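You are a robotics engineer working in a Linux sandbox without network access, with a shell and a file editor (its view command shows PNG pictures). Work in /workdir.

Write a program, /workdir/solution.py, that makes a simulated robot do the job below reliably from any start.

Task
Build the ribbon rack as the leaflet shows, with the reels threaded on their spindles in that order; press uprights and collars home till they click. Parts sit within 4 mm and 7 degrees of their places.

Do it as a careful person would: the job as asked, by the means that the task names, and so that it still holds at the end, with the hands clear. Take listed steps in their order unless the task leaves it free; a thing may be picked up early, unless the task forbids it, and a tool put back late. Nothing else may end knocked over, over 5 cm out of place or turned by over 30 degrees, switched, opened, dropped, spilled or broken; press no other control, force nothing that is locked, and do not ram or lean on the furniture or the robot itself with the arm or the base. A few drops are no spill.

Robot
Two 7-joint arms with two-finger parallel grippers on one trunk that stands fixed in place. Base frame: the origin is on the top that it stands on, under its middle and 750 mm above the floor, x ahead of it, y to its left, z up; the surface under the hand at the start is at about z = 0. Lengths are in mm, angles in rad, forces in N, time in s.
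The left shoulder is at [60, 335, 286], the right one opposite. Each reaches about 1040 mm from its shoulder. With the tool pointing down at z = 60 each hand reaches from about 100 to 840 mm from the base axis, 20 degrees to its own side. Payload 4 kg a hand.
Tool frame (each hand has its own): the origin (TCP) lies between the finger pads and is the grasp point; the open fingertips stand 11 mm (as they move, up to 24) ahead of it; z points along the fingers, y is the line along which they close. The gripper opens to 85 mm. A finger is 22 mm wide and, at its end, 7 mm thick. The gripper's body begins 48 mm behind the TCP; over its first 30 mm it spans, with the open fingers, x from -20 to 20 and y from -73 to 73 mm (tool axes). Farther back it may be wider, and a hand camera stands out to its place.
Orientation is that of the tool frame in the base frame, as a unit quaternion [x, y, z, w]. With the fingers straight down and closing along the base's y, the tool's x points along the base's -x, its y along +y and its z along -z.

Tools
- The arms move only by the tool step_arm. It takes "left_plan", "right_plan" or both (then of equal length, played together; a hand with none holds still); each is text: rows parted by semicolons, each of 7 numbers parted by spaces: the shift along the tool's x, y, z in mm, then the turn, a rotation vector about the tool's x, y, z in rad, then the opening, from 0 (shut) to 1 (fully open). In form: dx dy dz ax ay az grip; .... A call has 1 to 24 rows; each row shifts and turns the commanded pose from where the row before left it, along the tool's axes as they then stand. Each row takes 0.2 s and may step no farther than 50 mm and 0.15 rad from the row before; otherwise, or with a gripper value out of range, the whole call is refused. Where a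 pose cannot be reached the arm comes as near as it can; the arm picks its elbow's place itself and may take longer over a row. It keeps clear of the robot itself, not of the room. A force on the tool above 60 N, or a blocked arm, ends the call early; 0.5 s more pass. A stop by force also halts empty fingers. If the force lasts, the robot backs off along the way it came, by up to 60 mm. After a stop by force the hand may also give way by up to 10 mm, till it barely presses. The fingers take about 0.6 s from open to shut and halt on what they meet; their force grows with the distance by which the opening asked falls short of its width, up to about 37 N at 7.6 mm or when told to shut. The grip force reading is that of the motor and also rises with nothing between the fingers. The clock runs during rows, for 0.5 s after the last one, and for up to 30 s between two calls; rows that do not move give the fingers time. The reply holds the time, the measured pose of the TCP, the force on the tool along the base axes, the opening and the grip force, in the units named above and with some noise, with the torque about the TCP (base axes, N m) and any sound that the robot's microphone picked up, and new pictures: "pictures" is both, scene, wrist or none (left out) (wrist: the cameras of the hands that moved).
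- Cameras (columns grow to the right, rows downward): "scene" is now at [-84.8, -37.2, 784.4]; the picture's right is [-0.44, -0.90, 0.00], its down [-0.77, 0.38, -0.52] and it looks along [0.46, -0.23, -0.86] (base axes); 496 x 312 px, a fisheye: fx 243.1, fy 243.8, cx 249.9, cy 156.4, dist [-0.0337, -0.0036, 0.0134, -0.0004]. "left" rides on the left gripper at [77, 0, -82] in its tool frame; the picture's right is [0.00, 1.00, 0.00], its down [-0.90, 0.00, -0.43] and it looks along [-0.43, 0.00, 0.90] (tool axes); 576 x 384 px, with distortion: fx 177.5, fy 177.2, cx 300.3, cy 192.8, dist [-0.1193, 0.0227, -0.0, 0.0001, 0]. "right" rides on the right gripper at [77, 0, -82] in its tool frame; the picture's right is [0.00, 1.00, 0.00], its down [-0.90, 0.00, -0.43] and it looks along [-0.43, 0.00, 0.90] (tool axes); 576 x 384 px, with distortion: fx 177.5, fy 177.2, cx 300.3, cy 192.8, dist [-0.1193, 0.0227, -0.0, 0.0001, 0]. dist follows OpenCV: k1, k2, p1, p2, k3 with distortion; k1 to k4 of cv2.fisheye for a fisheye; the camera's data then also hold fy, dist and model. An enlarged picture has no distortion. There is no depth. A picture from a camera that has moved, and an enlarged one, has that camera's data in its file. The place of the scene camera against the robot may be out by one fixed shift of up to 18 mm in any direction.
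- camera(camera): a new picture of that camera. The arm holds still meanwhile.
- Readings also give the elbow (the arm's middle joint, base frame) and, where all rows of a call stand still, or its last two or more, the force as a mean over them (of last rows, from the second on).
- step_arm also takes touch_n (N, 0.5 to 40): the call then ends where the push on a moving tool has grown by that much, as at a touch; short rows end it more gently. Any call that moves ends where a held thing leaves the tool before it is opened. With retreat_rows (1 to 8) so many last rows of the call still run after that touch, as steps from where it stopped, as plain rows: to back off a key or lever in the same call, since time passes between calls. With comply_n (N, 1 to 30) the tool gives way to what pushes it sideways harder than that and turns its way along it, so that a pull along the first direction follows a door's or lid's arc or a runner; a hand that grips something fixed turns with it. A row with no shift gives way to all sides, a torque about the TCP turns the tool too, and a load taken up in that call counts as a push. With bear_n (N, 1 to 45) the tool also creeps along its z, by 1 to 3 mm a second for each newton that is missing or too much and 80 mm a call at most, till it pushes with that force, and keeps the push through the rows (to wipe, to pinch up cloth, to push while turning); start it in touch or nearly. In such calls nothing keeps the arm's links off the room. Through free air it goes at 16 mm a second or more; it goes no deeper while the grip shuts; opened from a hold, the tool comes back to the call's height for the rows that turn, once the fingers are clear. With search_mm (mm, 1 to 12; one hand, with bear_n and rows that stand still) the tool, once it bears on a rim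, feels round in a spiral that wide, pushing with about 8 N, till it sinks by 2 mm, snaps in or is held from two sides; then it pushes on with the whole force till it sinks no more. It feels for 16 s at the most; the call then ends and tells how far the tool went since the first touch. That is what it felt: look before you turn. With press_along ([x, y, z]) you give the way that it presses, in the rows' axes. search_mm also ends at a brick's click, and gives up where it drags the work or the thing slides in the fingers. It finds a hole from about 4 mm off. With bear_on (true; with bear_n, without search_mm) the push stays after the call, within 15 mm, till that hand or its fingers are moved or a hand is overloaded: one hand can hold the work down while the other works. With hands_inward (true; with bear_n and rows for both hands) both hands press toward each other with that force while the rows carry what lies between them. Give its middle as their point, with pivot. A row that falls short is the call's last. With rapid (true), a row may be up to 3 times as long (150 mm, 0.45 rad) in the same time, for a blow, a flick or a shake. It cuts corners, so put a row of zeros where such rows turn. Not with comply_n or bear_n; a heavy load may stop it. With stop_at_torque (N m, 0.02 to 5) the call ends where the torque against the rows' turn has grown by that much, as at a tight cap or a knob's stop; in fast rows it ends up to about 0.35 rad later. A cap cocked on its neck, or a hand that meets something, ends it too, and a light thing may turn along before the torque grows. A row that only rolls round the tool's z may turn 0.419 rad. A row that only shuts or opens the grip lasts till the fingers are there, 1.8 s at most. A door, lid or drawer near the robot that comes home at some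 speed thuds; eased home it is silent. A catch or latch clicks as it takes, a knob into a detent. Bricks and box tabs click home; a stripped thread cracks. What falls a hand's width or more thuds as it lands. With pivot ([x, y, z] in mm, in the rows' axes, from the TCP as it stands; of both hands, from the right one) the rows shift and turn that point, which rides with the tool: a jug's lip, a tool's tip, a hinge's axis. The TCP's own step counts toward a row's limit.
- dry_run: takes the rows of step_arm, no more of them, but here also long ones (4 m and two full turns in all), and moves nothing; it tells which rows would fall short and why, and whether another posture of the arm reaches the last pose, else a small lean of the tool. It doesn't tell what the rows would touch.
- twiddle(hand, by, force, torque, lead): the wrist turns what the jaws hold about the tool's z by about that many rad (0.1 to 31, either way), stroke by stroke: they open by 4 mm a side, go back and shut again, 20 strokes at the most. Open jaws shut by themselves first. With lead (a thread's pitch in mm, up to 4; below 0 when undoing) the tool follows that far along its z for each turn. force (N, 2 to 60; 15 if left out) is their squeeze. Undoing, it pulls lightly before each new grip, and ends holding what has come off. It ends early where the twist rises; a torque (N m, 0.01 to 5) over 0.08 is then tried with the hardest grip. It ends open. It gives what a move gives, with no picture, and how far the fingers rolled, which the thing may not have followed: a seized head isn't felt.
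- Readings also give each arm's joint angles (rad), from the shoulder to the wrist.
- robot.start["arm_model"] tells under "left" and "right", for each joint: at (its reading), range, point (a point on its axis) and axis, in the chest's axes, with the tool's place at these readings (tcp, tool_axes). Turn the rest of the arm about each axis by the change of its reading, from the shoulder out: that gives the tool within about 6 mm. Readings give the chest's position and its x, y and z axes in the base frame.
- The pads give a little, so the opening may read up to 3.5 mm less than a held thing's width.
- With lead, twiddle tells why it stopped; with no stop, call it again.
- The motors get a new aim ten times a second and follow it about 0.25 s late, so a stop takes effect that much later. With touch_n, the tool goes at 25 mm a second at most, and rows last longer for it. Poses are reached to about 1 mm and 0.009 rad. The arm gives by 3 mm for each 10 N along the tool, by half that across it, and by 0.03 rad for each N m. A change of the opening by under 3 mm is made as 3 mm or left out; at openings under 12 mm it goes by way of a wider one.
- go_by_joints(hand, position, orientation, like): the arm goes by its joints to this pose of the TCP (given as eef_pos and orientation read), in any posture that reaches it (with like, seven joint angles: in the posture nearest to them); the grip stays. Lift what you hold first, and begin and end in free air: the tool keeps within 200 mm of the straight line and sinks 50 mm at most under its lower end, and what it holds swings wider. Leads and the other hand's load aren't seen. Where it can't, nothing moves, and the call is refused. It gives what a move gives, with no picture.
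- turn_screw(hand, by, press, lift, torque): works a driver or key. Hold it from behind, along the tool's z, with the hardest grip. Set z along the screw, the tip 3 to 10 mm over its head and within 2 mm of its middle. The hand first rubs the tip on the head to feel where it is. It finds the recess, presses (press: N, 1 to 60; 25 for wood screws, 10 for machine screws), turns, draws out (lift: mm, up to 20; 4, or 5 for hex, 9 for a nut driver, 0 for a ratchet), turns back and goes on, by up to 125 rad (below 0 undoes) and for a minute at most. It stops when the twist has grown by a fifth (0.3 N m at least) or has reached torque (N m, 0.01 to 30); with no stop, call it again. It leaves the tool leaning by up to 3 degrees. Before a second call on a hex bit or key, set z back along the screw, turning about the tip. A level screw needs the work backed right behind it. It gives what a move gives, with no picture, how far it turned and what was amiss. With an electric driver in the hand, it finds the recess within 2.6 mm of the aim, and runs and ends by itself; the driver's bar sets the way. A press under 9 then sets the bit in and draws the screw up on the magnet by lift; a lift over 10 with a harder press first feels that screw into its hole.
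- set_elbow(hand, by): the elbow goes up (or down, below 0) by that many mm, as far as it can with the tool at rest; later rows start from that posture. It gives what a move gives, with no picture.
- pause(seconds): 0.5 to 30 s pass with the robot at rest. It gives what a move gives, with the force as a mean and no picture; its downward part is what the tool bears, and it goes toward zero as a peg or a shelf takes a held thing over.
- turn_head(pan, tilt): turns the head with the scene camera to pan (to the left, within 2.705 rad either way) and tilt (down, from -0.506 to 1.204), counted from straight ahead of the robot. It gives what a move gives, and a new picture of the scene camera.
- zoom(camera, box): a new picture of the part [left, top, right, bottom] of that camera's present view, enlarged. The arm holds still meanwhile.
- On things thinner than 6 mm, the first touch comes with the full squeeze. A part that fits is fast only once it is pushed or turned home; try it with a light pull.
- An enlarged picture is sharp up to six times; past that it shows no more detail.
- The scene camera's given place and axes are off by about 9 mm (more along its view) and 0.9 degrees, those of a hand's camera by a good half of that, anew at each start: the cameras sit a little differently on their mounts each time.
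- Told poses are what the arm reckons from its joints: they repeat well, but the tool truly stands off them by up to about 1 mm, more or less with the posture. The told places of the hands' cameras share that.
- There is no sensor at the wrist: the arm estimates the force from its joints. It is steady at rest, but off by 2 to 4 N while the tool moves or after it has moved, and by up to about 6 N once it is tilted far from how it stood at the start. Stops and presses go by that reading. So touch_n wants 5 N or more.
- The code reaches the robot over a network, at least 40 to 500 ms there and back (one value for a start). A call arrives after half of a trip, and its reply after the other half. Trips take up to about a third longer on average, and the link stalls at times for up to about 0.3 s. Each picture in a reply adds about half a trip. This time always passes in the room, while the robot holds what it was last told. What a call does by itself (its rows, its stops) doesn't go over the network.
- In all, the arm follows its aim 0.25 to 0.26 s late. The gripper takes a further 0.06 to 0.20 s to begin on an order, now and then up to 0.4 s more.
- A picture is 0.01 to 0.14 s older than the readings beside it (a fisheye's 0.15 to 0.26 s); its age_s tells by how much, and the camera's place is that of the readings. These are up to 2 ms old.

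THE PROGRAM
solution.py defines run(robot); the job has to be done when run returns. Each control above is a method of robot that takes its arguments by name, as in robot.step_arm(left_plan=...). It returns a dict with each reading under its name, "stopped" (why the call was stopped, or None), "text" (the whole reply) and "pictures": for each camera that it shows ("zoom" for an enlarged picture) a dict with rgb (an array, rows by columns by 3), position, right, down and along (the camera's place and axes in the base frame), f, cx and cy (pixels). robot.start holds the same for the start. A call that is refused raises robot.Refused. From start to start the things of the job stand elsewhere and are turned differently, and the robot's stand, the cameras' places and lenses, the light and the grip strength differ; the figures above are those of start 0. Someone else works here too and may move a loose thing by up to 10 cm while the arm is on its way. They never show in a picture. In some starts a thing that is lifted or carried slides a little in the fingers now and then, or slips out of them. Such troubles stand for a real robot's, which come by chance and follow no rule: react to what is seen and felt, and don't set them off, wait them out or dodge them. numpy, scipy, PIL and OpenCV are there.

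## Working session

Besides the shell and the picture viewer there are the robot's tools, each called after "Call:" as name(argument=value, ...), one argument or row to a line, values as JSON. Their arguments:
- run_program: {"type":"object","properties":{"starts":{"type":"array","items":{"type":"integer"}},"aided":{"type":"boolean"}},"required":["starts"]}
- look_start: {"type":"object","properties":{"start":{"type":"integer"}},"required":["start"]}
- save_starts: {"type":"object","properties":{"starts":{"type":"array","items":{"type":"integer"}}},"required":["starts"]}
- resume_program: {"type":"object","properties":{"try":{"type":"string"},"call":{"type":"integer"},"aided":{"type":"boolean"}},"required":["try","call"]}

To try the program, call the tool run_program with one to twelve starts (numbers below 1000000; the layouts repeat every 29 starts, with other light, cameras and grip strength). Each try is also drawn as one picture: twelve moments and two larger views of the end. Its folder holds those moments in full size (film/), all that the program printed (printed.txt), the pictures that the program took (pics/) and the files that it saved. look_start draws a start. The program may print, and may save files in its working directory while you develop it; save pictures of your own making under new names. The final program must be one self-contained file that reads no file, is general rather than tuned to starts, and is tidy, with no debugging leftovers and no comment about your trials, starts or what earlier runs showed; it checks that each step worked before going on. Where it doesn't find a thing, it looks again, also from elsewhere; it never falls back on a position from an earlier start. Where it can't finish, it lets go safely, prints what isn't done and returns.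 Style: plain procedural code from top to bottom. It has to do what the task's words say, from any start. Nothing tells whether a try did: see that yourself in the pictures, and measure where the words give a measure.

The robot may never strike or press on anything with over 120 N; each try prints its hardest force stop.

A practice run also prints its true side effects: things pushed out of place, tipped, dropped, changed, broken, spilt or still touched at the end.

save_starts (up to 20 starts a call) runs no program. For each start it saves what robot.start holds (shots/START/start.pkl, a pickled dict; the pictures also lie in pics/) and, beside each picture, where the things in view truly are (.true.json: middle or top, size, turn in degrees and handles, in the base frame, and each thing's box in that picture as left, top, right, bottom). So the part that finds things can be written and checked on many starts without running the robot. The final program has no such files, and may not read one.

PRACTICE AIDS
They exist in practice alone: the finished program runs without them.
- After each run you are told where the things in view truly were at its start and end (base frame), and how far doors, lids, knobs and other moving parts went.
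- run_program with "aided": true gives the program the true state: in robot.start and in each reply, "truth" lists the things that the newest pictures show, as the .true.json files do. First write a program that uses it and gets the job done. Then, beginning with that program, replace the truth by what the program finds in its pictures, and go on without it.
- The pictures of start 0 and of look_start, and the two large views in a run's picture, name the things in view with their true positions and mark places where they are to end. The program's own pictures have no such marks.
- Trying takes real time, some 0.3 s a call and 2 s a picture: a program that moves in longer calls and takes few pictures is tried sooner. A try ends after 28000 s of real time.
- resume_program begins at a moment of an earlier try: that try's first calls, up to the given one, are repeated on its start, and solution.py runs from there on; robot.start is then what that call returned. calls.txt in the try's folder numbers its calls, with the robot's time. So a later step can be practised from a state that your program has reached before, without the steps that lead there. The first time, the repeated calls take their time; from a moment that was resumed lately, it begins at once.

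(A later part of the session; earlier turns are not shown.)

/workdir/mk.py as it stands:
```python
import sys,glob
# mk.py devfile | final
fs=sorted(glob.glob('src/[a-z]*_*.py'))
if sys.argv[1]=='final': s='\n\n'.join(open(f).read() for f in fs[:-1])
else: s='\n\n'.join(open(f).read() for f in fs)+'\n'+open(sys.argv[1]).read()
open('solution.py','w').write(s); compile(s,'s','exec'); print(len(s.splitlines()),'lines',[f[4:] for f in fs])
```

View /tmp/m.png

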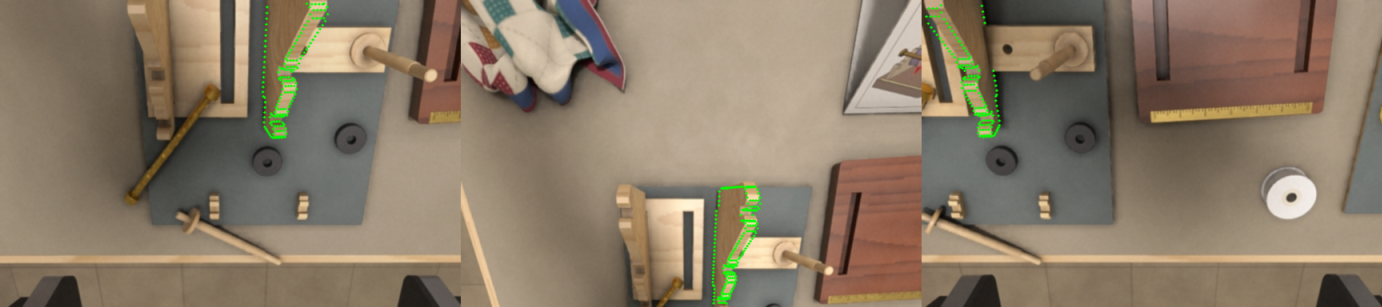

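```bash
cd /workdir/src; ls -la; wc -l *.py; cat mk.py; cat a_shapes.py
```

```text
total 120
drwxr-xr-x 2 agent agent  4096 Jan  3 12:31 .
drwxr-xr-x 7 agent agent  4096 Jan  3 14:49 ..
-rw-r--r-- 1 agent agent 16194 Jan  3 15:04 a_shapes.py
-rw-r--r-- 1 agent agent 10485 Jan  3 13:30 b_motion.py
-rw-r--r-- 1 agent agent 14094 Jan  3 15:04 c_vision.py
-rw-r--r-- 1 agent agent  5996 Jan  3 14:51 d_look.py
-rw-r--r-- 1 agent agent  6658 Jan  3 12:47 da_survey.py
-rw-r--r-- 1 agent agent 10125 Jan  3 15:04 db_search.py
-rw-r--r-- 1 agent agent  6750 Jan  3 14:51 e_handle.py
-rw-r--r-- 1 agent agent 13734 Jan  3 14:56 f_steps.py
-rw-r--r-- 1 agent agent  4667 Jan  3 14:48 g_main.py
-rw-r--r-- 1 agent agent  5871 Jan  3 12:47 z_dev.py
  371 a_shapes.py
  228 b_motion.py
  276 c_vision.py
  105 d_look.py
  116 da_survey.py
  180 db_search.py
  131 e_handle.py
  304 f_steps.py
  106 g_main.py
   83 z_dev.py
 1900 total
"""Builds the ribbon rack of the leaflet.

Every part has a model (convex pieces and edges). The hand cameras find the parts, the models are fitted
to the pictures, and grips and paths are chosen so that hand and arm keep clear of all that is known.
Lengths are in mm. Poses are 4 x 4 matrices in the base frame. Round parts have their axis along z.
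"""
from functools import lru_cache
from itertools import product

import cv2
import numpy as np
from scipy.ndimage import maximum_filter
from scipy.optimize import least_squares, linprog
from scipy.spatial import ConvexHull
from scipy.spatial.transform import Rotation

# The leaflet. Rack axes: x to the right as seen from the brass rule, y to the back, z up.
UPPER_REELS = ('red', 'orange', 'yellow', 'green', 'blue')      # from the flange on, which lies to the left
LOWER_REELS = ('purple', 'pink', 'white', 'teal')
ROLLS = {'upper roll': UPPER_REELS, 'lower roll': LOWER_REELS}
COLOURS = {'red': (358, 0.63, 0.7), 'orange': (26, 0.72, 0.8), 'yellow': (48, 0.63, 0.88), 'green': (106, 0.39, 0.55),
           'blue': (220, 0.5, 0.62), 'purple': (283, 0.4, 0.6), 'pink': (350, 0.31, 0.88), 'white': (40, 0.06, 0.9),
           'teal': (173, 0.48, 0.56), 'collar': (35, 0.1, 0.3), 'spindle': (35, 0.42, 0.78), 'bar': (40, 0.68, 0.56)}
BASE_TOP, SLOT_X, SLOT_Y = 24.0, 65.8, 3.15
UPPER_NOTCH, LOWER_NOTCH, BAR_NOTCH = (51.0, 94.8), (-11.7, 44.8), (-58.5, 25.8)    # (y, z) of the axes
FLANGE_LOW, FLANGE_HIGH, SHOULDER, SPINDLE_TIP = 16.0, 21.0, 123.3, 149.0           # along the spindle

# The parts tray: two slots with the uprights, a stand with a hole for each spindle, and a cradle for the bar.
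MAT_TOP, HOLDER_TOP, STAND_TOP = 8.0, 21.0, 25.0
HOLDER_SLOTS = ((-35.0, 57.0), (-95.0, 57.0))
STAND_HOLES = ((35.0, 60.0), (95.0, 60.0))
CRADLE = (0.0, -110.0, 24.0)

UPRIGHT_OUTLINE = (
    (-75, 0), (-75, 34.3), (-71.8, 39.2), (-66.3, 39.2), (-63.2, 34.3), (-63.2, 21.8), (-53.8, 21.8),
    (-53.8, 34.3), (-50.3, 39.2), (-45.3, 39.2), (-24.6, 58), (-19.4, 58), (-16.3, 53), (-16.3, 40.8),
    (-7.1, 40.8), (-7.1, 53), (-3.7, 58), (1.3, 58), (38.2, 108), (43.1, 108), (46.3, 103), (46.3, 90.8),
    (55.6, 90.8), (55.6, 103), (58.9, 108), (63.9, 108), (75, 93.4), (75, 0), (53.1, 0), (53.1, -12),
    (-46.9, -12), (-46.9, 0))

WORK_AREA = np.array(((20.0, -680.0), (820.0, 680.0)))
SPARE_OPENING, RELEASE_OPENING, LIFT, HIGH = 12.0, 5.0, 30.0, 345.0
GOOD_FIT = 0.65     # the share of a part's edges that a picture has to bear out

X, Y, Z = np.eye(3)
STATE = {}      # the robot, its last reply and its arm model
HANDS = {}      # for each hand: commanded pose, opening, held part, camera correction
PARTS = {}      # for each part found: name, shape, pose, and the part that it sits in
LOST = {}       # the parts that have to be looked for


class Trouble(Exception):
    """A step did not work out."""


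class NoWay(Trouble):
    """No grip gets a part to its place from where it lies."""


# ---------------------------------------------------------------- poses

def turn(vector):
    return cv2.Rodrigues(np.array(vector, float))[0]


def turn_of(matrix):
    return Rotation.from_matrix(matrix).as_rotvec()


def pose(place=(0, 0, 0), axes=None):
    result = np.eye(4)
    result[:3, 3] = place
    if axes is not None:
        result[:3, :3] = axes
    return result


def spun(axis, degrees):
    return pose(axes=turn(np.radians(degrees) * np.asarray(axis)))


def inverse(frame):
    return pose(-frame[:3, 3] @ frame[:3, :3], frame[:3, :3].T)


def placed(frame, points):
    return np.asarray(points, float) @ frame[:3, :3].T + frame[:3, 3]


def shifted(frame, by):
    return pose(by) @ frame


def unit(vector):
    return vector / (np.linalg.norm(vector, axis=-1, keepdims=True) + 1e-12)


def angle_between(a, b):
    return np.degrees(np.arccos(np.clip(unit(a) @ unit(b), -1, 1)))


def pointed(frame, axis):
    """The frame, turned the shortest way till its z lies along axis."""
    about = np.cross(frame[:3, 2], unit(axis))
    angle = np.arctan2(np.linalg.norm(about), frame[:3, 2] @ unit(axis))
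    return pose(frame[:3, 3], turn(angle * unit(about + 1e-9 * frame[:3, 0])) @ frame[:3, :3])


def gap(a, b):
    """Distance and angle (degrees) between two poses."""
    return np.linalg.norm(a[:3, 3] - b[:3, 3]), np.degrees(np.linalg.norm(turn_of(a[:3, :3].T @ b[:3, :3])))


def yaw_of(frame):
    return np.degrees(np.arctan2(frame[1, 0], frame[0, 0]))


def downward(yaw, pitch=0, roll=0):
    """Fingers down; at yaw 0 the camera is on the robot's side, and pitch swings the fingers towards it."""
    return spun(Z, yaw) @ spun(Y, 180 + pitch) @ spun(X, roll)


# ---------------------------------------------------------------- shapes

def block(x0, x1, y0, y1, z0, z1):
    return np.array([(x, y, z) for x in (x0, x1) for y in (y0, y1) for z in (z0, z1)], float)


def slab(outline, half):
    return np.array([(x, y, z) for x in (-half, half) for y, z in outline], float)


def ring(radius, z, count, middle=(0, 0)):
    """Edge samples of a circle: rows of place and direction."""
    t = np.arange(count) * 2 * np.pi / count
    return np.c_[middle[0] + radius * np.cos(t), middle[1] + radius * np.sin(t), z + 0 * t, -np.sin(t), np.cos(t), 0 * t]


def drum(radius, z0, z1):
    return np.vstack([ring(radius, z, 16)[:, :3] for z in (z0, z1)])


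def line(a, b, spacing=5.0, margin=1.5):
    """Edge samples of a straight edge."""
    a, b = np.array(a, float), np.array(b, float)
    length = np.linalg.norm(b - a)
    count = max(1, round((length - 2 * margin) / spacing))
    along = margin + (np.arange(count) + 0.5) * (length - 2 * margin) / count
    return np.c_[a + along[:, None] * unit(b - a), np.tile(unit(b - a), (count, 1))]


def rectangle(x0, x1, y0, y1, z, spacing=5.0, margin=1.5):
    corners = ((x0, y0, z), (x1, y0, z), (x1, y1, z), (x0, y1, z))
    return np.vstack([line(corners[i - 1], corners[i], spacing, margin) for i in range(4)])


def skin_of(corners, spacing):
    """Points spread over the surface of a convex piece."""
    points = []
    for a, b, c in corners[ConvexHull(corners).simplices]:
        n = int(max(np.linalg.norm(b - a), np.linalg.norm(c - a), np.linalg.norm(c - b)) / spacing * 1.5) + 1
        points += [a + (b - a) * i / n + (c - a) * j / n for i in range(n + 1) for j in range(n + 1 - i)]
    points = np.vstack([corners, points])
    return points[np.unique(np.round(points / spacing), axis=0, return_index=True)[1]]


def make_shape(pieces, edges=(), rods=(), spacing=5.0):
    """A shape: convex pieces as planes, points on its skin, sharp edges, and rods (radius, z0, z1) with outlines."""
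    faces = [np.unique(np.round(ConvexHull(piece).equations, 5), axis=0) for piece in pieces]
    most = max(len(f) for f in faces)
    corners = np.vstack(pieces)
    return {'planes': np.array([np.vstack([f, np.repeat(f[:1], most - len(f), 0)]) for f in faces]),
            'skin': np.vstack([skin_of(piece, spacing) for piece in pieces]) if spacing else corners,
            'edges': np.vstack([np.zeros((0, 6)), *edges]), 'rods': rods, 'pieces': pieces,
            'low': corners.min(0), 'high': corners.max(0)}


def turned_shape(rods, rings):
    return make_shape([drum(*rod) for rod in rods], [ring(*r) for r in rings], rods)


def reel_width(colour):
    return 20.0 if colour in UPPER_REELS else 25.0


def reel_seat(colour):
    """Where a reel belongs along its spindle."""
    reels = UPPER_REELS if colour in UPPER_REELS else LOWER_REELS
    return pose((0, 0, FLANGE_HIGH + (reels.index(colour) + 0.5) * reel_width(colour)))


def upright_seats():
    return [pose((x, 0, BASE_TOP)) for x in (-SLOT_X, SLOT_X)]


def stand_seats():
    return [pose((*hole, STAND_TOP - FLANGE_LOW)) for hole in STAND_HOLES]


def notch_seat(notch, middle):
    """Where a rod belongs in the rack: its axis points to the right, and this far along it is the rack's middle."""
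    return pose((-middle, notch[0], BASE_TOP + notch[1])) @ spun(Y, 90)


@lru_cache(maxsize=None)
def shape_of(kind):
    if kind == 'base':
        slots = [rectangle(x - 6.6, x + 6.6, SLOT_Y - 50.5, SLOT_Y + 50.5, BASE_TOP, 4) for x in (-SLOT_X, SLOT_X)]
        rule = line((-80, -76.8, BASE_TOP + 0.3), (80, -76.8, BASE_TOP + 0.3), 6)
        return make_shape([block(-92, 92, -88.2, 88.2, 0, BASE_TOP)],
                          [rectangle(-91.9, 91.9, -88.2, 88.2, BASE_TOP, 6, 8), *slots, rule], spacing=0)
    if kind == 'upright':
        o = UPRIGHT_OUTLINE
        pieces = [o[0:5] + ((-63.2, 0),), ((-63.2, 0), o[5], o[6], (-53.8, 0)),
                  ((-53.8, 0), *o[7:10], (-45.3, 0)), ((-45.3, 0), *o[9:13], (-16.3, 0)),
                  ((-16.3, 0), o[13], o[14], (-7.1, 0)), ((-7.1, 0), *o[15:18], (1.3, 0)),
                  ((1.3, 0), *o[17:21], (46.3, 0)), ((46.3, 0), o[21], o[22], (55.6, 0)),
                  ((55.6, 0), *o[23:28]), o[28:]]
        edges = [line((x, *o[i - 1]), (x, *o[i]), 5, 1) for x in (-6, 6) for i in range(len(o))]
        edges += [line((-6, *corner), (6, *corner), 2.5, 1) for corner in o[:28]]
        return make_shape([slab(piece, 6) for piece in pieces], edges, spacing=6)
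    if kind == 'tray':
        cradles = [piece for x in (-50, 50) for piece in (block(x - 5, x + 5, -125, -95, 0, 20),
                                                          block(x - 5, x + 5, -120, -114.5, 0, 29),
                                                          block(x - 5, x + 5, -105.5, -100, 0, 29))]
        return make_shape([block(-125, 125, -140, 140, 0, MAT_TOP), block(15, 115, 40, 80, 0, STAND_TOP),
                           block(-117, -13, -5, 125, 0, HOLDER_TOP), *cradles],
                          [rectangle(-125, 125, -140, 140, MAT_TOP, 10), rectangle(15, 115, 40, 80, STAND_TOP, 4),
                           *[ring(4.3, STAND_TOP, 14, hole) for hole in STAND_HOLES]], spacing=0)
    if kind == 'mat':
        return make_shape([block(-125, 125, -125, 125, 0, MAT_TOP)], [rectangle(-125, 125, -125, 125, MAT_TOP, 8)], spacing=0)
    if kind == 'leaflet':
        sides = [line((x, 0, 2), (x, 148, 262), 10) for x in (-211, 211)]
        return make_shape([slab(((-1, 0), (148, 262), (156, 262), (186, 0)), 211)],
                          [line((-211, 0, 2), (211, 0, 2), 10), *sides], spacing=0)
    if kind == 'spindle':
        return turned_shape(((4, 0, FLANGE_LOW), (16, FLANGE_LOW, FLANGE_HIGH), (5, FLANGE_HIGH, SHOULDER),
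                             (4, SHOULDER, SPINDLE_TIP)),
                            ((3.5, 0, 14), (15.4, FLANGE_LOW, 32), (15.4, FLANGE_HIGH, 32),
                             (4, SPINDLE_TIP - 0.7, 18), (3.3, SPINDLE_TIP, 14)))
    if kind == 'bar':
        return turned_shape(((7.6, -84, -75), (4, -75, 75), (7.6, 75, 84)),
                            [(7.3, z, 20) for z in (-84, -75, 75, 84)])
    if kind == 'collar':
        return turned_shape(((15.85, -5, 5),), [(r, z, n) for z in (-5, 5) for r, n in ((15.8, 36), (4.9, 16))])
    if kind == 'rack':
        return joined_shape([('base', pose())] + [('upright', seat) for seat in upright_seats()])
    if kind in ROLLS:
        return joined_shape([('spindle', pose()), ('collar', pose((0, 0, SHOULDER + 5))),
                             *[(colour, reel_seat(colour)) for colour in ROLLS[kind]]])
    half = reel_width(kind) / 2
    return make_shape([drum(27.2, -half, half)], [ring(r, z, n) for z in (-half, half) for r, n in ((27, 48), (11, 24), (5.9, 16))])


def joined_shape(members):
    """One shape out of several (kind, pose), none of them turned."""
    shapes = [(shape_of(kind), frame) for kind, frame in members]
    return make_shape([placed(frame, piece) for shape, frame in shapes for piece in shape['pieces']],
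                      [shape['edges'] + np.r_[frame[:3, 3], 0, 0, 0] for shape, frame in shapes],
                      [(r, z0 + frame[2, 3], z1 + frame[2, 3]) for shape, frame in shapes for r, z0, z1 in shape['rods']],
                      spacing=6)


def fingertip(opening):
    """How far the fingertips stand ahead of the TCP."""
    return np.sqrt(57.5 ** 2 - (opening / 2 - 5.7) ** 2) - 33.5


@lru_cache(maxsize=None)
def hand_shape(opening):
    tip, half = fingertip(opening), opening / 2
    swing = np.arcsin(37 / 57.5) - np.arcsin((half - 5.7) / 57.5) - 0.12
    crank_y, crank_z = 30.6 + 31.7 * np.cos(swing), 31.7 * np.sin(swing) - 89
    pieces = []
    for side in ((1, 1, 1), (1, -1, 1)):
        pieces += [block(-11, 11, half, half + 7.5, tip - 38, tip) * side,
                   slab(((half + 7, tip - 6), (half + 12, tip - 6), (half + 14.5, tip - 13), (half + 14.5, tip - 40),
                         (half + 7, tip - 40)), 10) * side,
                   slab(((half + 1, tip - 38), (half + 14.5, tip - 38), (half + 29, tip - 45), (half + 33, tip - 51),
                         (crank_y + 7, crank_z), (crank_y + 2, crank_z - 7), (30, -98), (7, -86)), 19.5) * side]
    camera = np.array([(x, y, z) for y in (-14, 14) for x, z in ((64, -91), (85, -81), (99, -110), (76, -121))], float)
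    pieces += [block(-20, 20, -24, 24, -98, -48), drum(38, -200, -96), camera, block(30, 72, -8, 8, -130, -105),
               block(30, 79, -47, 47, -182, -129), block(-55, -30, -14, 14, -127, -81)]
    return make_shape(pieces, spacing=6)


def new_part(name, kind, frame, on=None):
    return {'name': name, 'kind': kind, 'shape': shape_of(kind), 'pose': frame, 'on': on, 'doubts': 0}


def add_part(name, kind, frame, on=None):
    PARTS[name] = new_part(name, kind, frame, on)
    return PARTS[name]


def lose(part):
    LOST[part['name']] = PARTS.pop(part['name'], part)
    part.pop('hand', None)
    part['on'] = None


def find(part, frame, on):
    PARTS[part['name']] = LOST.pop(part['name'])
    part.update(pose=frame, on=on, doubts=0)


def move_part(part, frame):
    """Gives the part a new pose, and takes along what sits in it."""
    for other in PARTS.values():
        if other['on'] is part:
            move_part(other, frame @ inverse(part['pose']) @ other['pose'])
    part['pose'] = frame


def middle_of(shape):
    return (shape['low'] + shape['high']) / 2


def is_small(part):
    return part['kind'] not in ('base', 'rack', 'tray', 'mat', 'leaflet')


def is_disc(part):
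    return part['kind'] in ('collar', *UPPER_REELS, *LOWER_REELS)


def centre_of(part):
    return placed(part['pose'], middle_of(part['shape']))


def grip_width(part):
    return {'upright': 12.0, 'spindle': 10.0, 'bar': 8.0, 'collar': 31.5}.get(part['kind'], 54.0)


def distances_to(part, points, reach=5.0):
    """The distance from each point to the part, as far as reach; below zero inside it."""
    shape, planes = part['shape'], part['shape']['planes']
    local = placed(inverse(part['pose']), points)
    close = ((local > shape['low'] - reach) & (local < shape['high'] + reach)).all(1)
    distances = np.full(len(local), float(reach))
    distances[close] = (planes[..., :3] @ local[close].T + planes[..., 3:]).max(1).min(0)
    return distances


def distance_to(part, points, reach=25.0):
    return distances_to(part, points, reach).min(initial=reach)


def ground_under(points):
    """The height of the top that lies under each point: table, mat, tray or base."""
    heights = np.zeros(len(points))
    for part in PARTS.values():
        if not is_small(part):
            local = placed(inverse(part['pose']), points)[:, :2]
            for piece in part['shape']['pieces']:
                over = ((local > piece.min(0)[:2]) & (local < piece.max(0)[:2])).all(1)
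                heights[over] = np.maximum(heights[over], piece[:, 2].max())
    return heights


def hidden_by(shape, frame, points, eye, grow):
    """Which of the points the shape, grown by so much, hides from the eye."""
    planes, local = shape['planes'], inverse(frame)
    near = planes[..., :3] @ placed(local, points).T + planes[..., 3:] - grow
    far = planes[..., :3] @ placed(local, eye)[:, None] + planes[..., 3:] - grow
    cross = near / np.where(np.abs(near - far) < 1e-9, 1e-9, near - far)
    enter = np.where(near > 0, np.where(far > 0, 2, cross), 0).max(1)
    leave = np.where((far > 0) & (near <= 0), cross, 1).min(1)
    return (enter < leave).any(0)

cat: mk.py: No such file or directory
```

```bash
cd /workdir/src; cat b_motion.py
```

```text
# ---------------------------------------------------------------- the arms

def reading(hand, what):
    return np.array(STATE['reply'][f'{hand}_{what}'], float)


def tool_pose(hand):
    return pose(reading(hand, 'eef_pos'), Rotation.from_quat(reading(hand, 'orientation')).as_matrix())


def other_hand(hand):
    return 'left' if hand == 'right' else 'right'


def arm_at(hand, joints):
    """Tool pose, Jacobian and the joints' places for these joint angles."""
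    model = STATE['arms'][hand]
    axes, shift, points, lines = np.eye(3), STATE['chest'], np.empty((7, 3)), np.empty((7, 3))
    for i, angle in enumerate(joints - model['at']):
        points[i], lines[i] = axes @ model['point'][i] + shift, axes @ model['axis'][i]
        axes = axes @ turn(model['axis'][i] * angle)
        shift = points[i] - axes @ model['point'][i]
    tool = pose(axes @ model['tcp'] + shift, axes @ model['tool_axes'].T)
    return tool, np.vstack([np.cross(lines, tool[:3, 3] - points).T, 300 * lines.T]), points


def follow(hand, joints, path):
    """The joint angles at the end of the path, taking least steps as the arm does; None where it would fall short."""
    low, high = STATE['arms'][hand]['range'].T
    spare = np.array([0.1, 0.1, 0.1, 0.2, 0.1, 0.05, 0.08])
    low, high = np.minimum(low + spare, joints - 0.01), np.maximum(high - spare, joints + 0.01)
    for goal in path:
        for _ in range(8):
            tool, jacobian, points = arm_at(hand, joints)
            error = np.r_[goal[:3, 3] - tool[:3, 3], 300 * cv2.Rodrigues(goal[:3, :3] @ tool[:3, :3].T)[0].ravel()]
            if np.linalg.norm(error) < 3:
                break
            step = jacobian.T @ np.linalg.solve(jacobian @ jacobian.T + 4 * np.eye(6), error)
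            joints = joints + step * min(1, 0.2 / np.abs(step).max())
        else:
            return None
        if (joints < low).any() or (joints > high).any() or not links_clear(hand, points):
            return None
    return joints


def links_clear(hand, points):
    """Whether upper arm, forearm and wrist keep off the table, the tall things and the trunk."""
    t = np.linspace(0, 1, 8)[:, None]
    links = np.vstack([points[a] + t * (points[b] - points[a]) for a, b in ((2, 3), (3, 5), (5, 6))])
    if links[:, 2].min() < 110 or np.hypot(links[:, 0] + 40, links[:, 1]).min() < 170:
        return False
    low = links[links[:, 2] < 340]
    return not len(low) or all(distance_to(part, low, 70) > 58 for part in PARTS.values()
                               if part['shape']['high'][2] > 100 and 'hand' not in part)


def between(start, goal, step=20.0, degrees=6.0, round_turns=0):
    """Poses from start (left out) to goal on a straight line; round_turns adds whole turns about the tool's z."""
    swung = pointed(start, goal[:3, 2])
    swing = turn_of(swung[:3, :3] @ start[:3, :3].T)
    roll = np.radians(yaw_of(inverse(swung) @ goal)) + 2 * np.pi * round_turns
    way = goal[:3, 3] - start[:3, 3]
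    count = int(max(np.linalg.norm(way) / step, np.degrees(np.hypot(roll, np.linalg.norm(swing))) / degrees)) + 1
    return [pose(start[:3, 3] + way * t, turn(swing * t) @ start[:3, :3] @ turn(roll * t * Z))
            for t in np.arange(1, count + 1) / count]


def clearance(path, opening, load=None, ignore=(), enough=25.0):
    """Least distance of the hand, and of a load (shape, pose in the tool), to the table and the parts on a path.

    Fingertips have to come close to what they pick from, so room above the table and the mats counts fourfold.
    """
    skin = hand_shape(round(opening))['skin']
    if load is not None:
        skin = np.vstack([skin, placed(load[1], load[0]['skin'])])
    path = np.array(path)
    points = (skin @ path[:, :3, :3].transpose(0, 2, 1) + path[:, None, :3, 3]).reshape(-1, 3)
    least = min(enough, 4 * points[:, 2].min())
    for part in PARTS.values():
        if least > 0 and part['name'] not in ignore and 'hand' not in part:
            corners = outline_of(part)
            close = points[points[:, 2] < corners[:, 2].max() + least]
            close = close[((close[:, :2] > corners[:, :2].min(0) - least) & (close[:, :2] < corners[:, :2].max(0) + least)).all(1)]
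            least = min(least, distance_to(part, close, least) * (4 if part['kind'] in ('mat', 'tray') else 1))
    return least


def load_of(hand):
    part = HANDS[hand]['held']
    return None if part is None else (part['shape'], part['in_hand'])


def grips(hand, part):
    return abs(reading(hand, 'gripper_width') + 1.5 - grip_width(part)) < 4.5


def take_reply(reply):
    STATE['reply'] = reply
    for hand, state in HANDS.items():
        if state['held'] is not None:
            state['held']['pose'] = tool_pose(hand) @ state['held']['in_hand']
    if any(line.startswith('heard') and ('snap' in line or 'click' in line) for line in reply['text'].splitlines()):
        STATE['clicks'] += 1
    return reply['stopped']


def play(hand, path, **options):
    """Runs the poses as rows. Returns why it was stopped, or None."""
    state = HANDS[hand]
    size = -(-len(path) // -(-len(path) // 24))
    for first in range(0, len(path), size):
        start, rows = state['aim'], []
        for frame in path[first:first + size]:
            step = move_between(state['aim'], frame).reshape(2, 3) @ state['axes']
            rows.append(' '.join(f'{v:.5f}' for v in (*step.ravel(), state['grip'])))
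            state['aim'], state['axes'] = frame, state['axes'] @ turn(step[1])
        stopped = take_reply(STATE['robot'].step_arm(**{f'{hand}_plan': ';'.join(rows)}, **options))
        if stopped and 'touch_n' in options:
            way = unit(state['aim'][:3, 3] - start[:3, 3])
            state['aim'] = shifted(state['aim'], way * (way @ (reading(hand, 'eef_pos') - state['aim'][:3, 3])))
        elif stopped or 'out of reach' in STATE['reply']['text']:
            state['aim'], state['axes'], stopped = tool_pose(hand), tool_pose(hand)[:3, :3], stopped or 'out of reach'
        part = state['held']
        if part is not None and state['grip'] == 0 and not grips(hand, part):
            state['held'] = None
            lose(part)
            raise Trouble(f"the {part['name']} slipped out")
        if stopped:
            return stopped
    return None


def wait(hand, rows=1):
    play(hand, [HANDS[hand]['aim']] * rows)


def set_opening(hand, opening):
    HANDS[hand]['grip'] = min(1.0, opening / 85)
    wait(hand, 3)
    return float(reading(hand, 'gripper_width'))


def go_straight(hand, goal, step=20.0):
    stopped = play(hand, between(HANDS[hand]['aim'], goal, step))
    if stopped:
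        raise Trouble(f'the {hand} hand was stopped: {stopped}')


def rise(hand, by):
    """Goes straight up, as far as it can."""
    if by > 1:
        play(hand, between(HANDS[hand]['aim'], shifted(HANDS[hand]['aim'], by * Z)))


def go_exactly(hand, goal):
    """Goes straight to the goal, and makes up for what the arm falls short by."""
    go_straight(hand, goal)
    if gap(tool_pose(hand), goal)[0] > 0.7:
        HANDS[hand]['aim'] = tool_pose(hand)
        go_straight(hand, goal)


def feel_to(hand, goal, force=6.0, step=3.0):
    """Goes straight to the goal, or till the tool touches. Returns how much of the way is left."""
    way = unit(goal[:3, 3] - HANDS[hand]['aim'][:3, 3])
    step = max(step, min(10.0, gap(HANDS[hand]['aim'], goal)[0] / 23))
    play(hand, between(HANDS[hand]['aim'], goal, step), touch_n=force)
    return way @ (goal[:3, 3] - reading(hand, 'eef_pos'))


def route(hand, joints, start, goal, opening, load):
    """A low free path up, across and down from start to goal, and the joint angles there; or None."""
    at_ends = clearance([start, goal], opening, load)
    lowest = max(start[2, 3], goal[2, 3])
    for round_turns in (0, 1, -1):
        if len(between(start, goal, 1e3, 10, round_turns)) > 38:
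            continue
        for height in [None, *np.arange(lowest, max(lowest, 380) + 1, 25)]:
            first, second = (frame if height is None else shifted(frame, (height - frame[2, 3]) * Z) for frame in (start, goal))
            across = between(first, second, 28, 7.5, round_turns)
            needed = min(16, at_ends - 0.5) if len(across) < 4 else 16
            if all(clearance(across[i::4], opening, load) > needed for i in range(min(4, len(across)))):
                path = [*between(start, first), *across, *between(second, goal)]
                path = [frame for before, frame in zip([start] + path, path) if max(gap(before, frame)) > 1e-3] or [goal]
                arrival = follow(hand, joints, path)
                if arrival is not None and clearance(path, opening, load) > min(5, at_ends - 1):
                    return path, arrival
                if arrival is None and (height is not None and height > lowest + 60):
                    break
    return None


def opening_now(hand):
    state = HANDS[hand]
    return float(reading(hand, 'gripper_width')) if state['held'] is not None else 85 * state['grip']


def travel(hand, goal):
    """Goes to the goal through free air. Returns False, without moving, where there is no way."""
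    state = HANDS[hand]
    found = route(hand, reading(hand, 'joint angles'), state['aim'], goal, opening_now(hand), load_of(hand))
    if found is None:
        return False
    stopped = play(hand, found[0])
    if stopped:
        raise Trouble(f'the {hand} hand was stopped: {stopped}')
    if gap(tool_pose(hand), goal)[0] > 1.2 or gap(tool_pose(hand), goal)[1] > 0.5:
        state['aim'] = tool_pose(hand)
        go_straight(hand, goal)
    return True


def park(hand):
    """Takes the hand aside, and gives the arm its usual posture again: elbow up and a little out."""
    state, side = HANDS[hand], 1 if hand == 'left' else -1
    goal = shifted(downward(side * 90), (440, side * 560, HIGH))
    if gap(state['aim'], goal)[0] < 5 or state['held'] is not None:
        return
    if not travel(hand, goal) and not travel(hand, pointed(pose(goal[:3, 3], state['aim'][:3, :3]), -Z)):
        rise(hand, HIGH - state['aim'][2, 3])
    stopped = take_reply(STATE['robot'].go_by_joints(
        hand=hand, position=goal[:3, 3].tolist(), orientation=Rotation.from_matrix(goal[:3, :3]).as_quat().tolist(),
        like=[-1.15, 0.5, -0.85, 1.4, 0.38, 1.48, 1.75]))
    state['aim'] = tool_pose(hand) if stopped else goal
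    state['axes'] = state['aim'][:3, :3]
    if stopped:
        raise Trouble(f'the {hand} arm was stopped: {stopped}')
```

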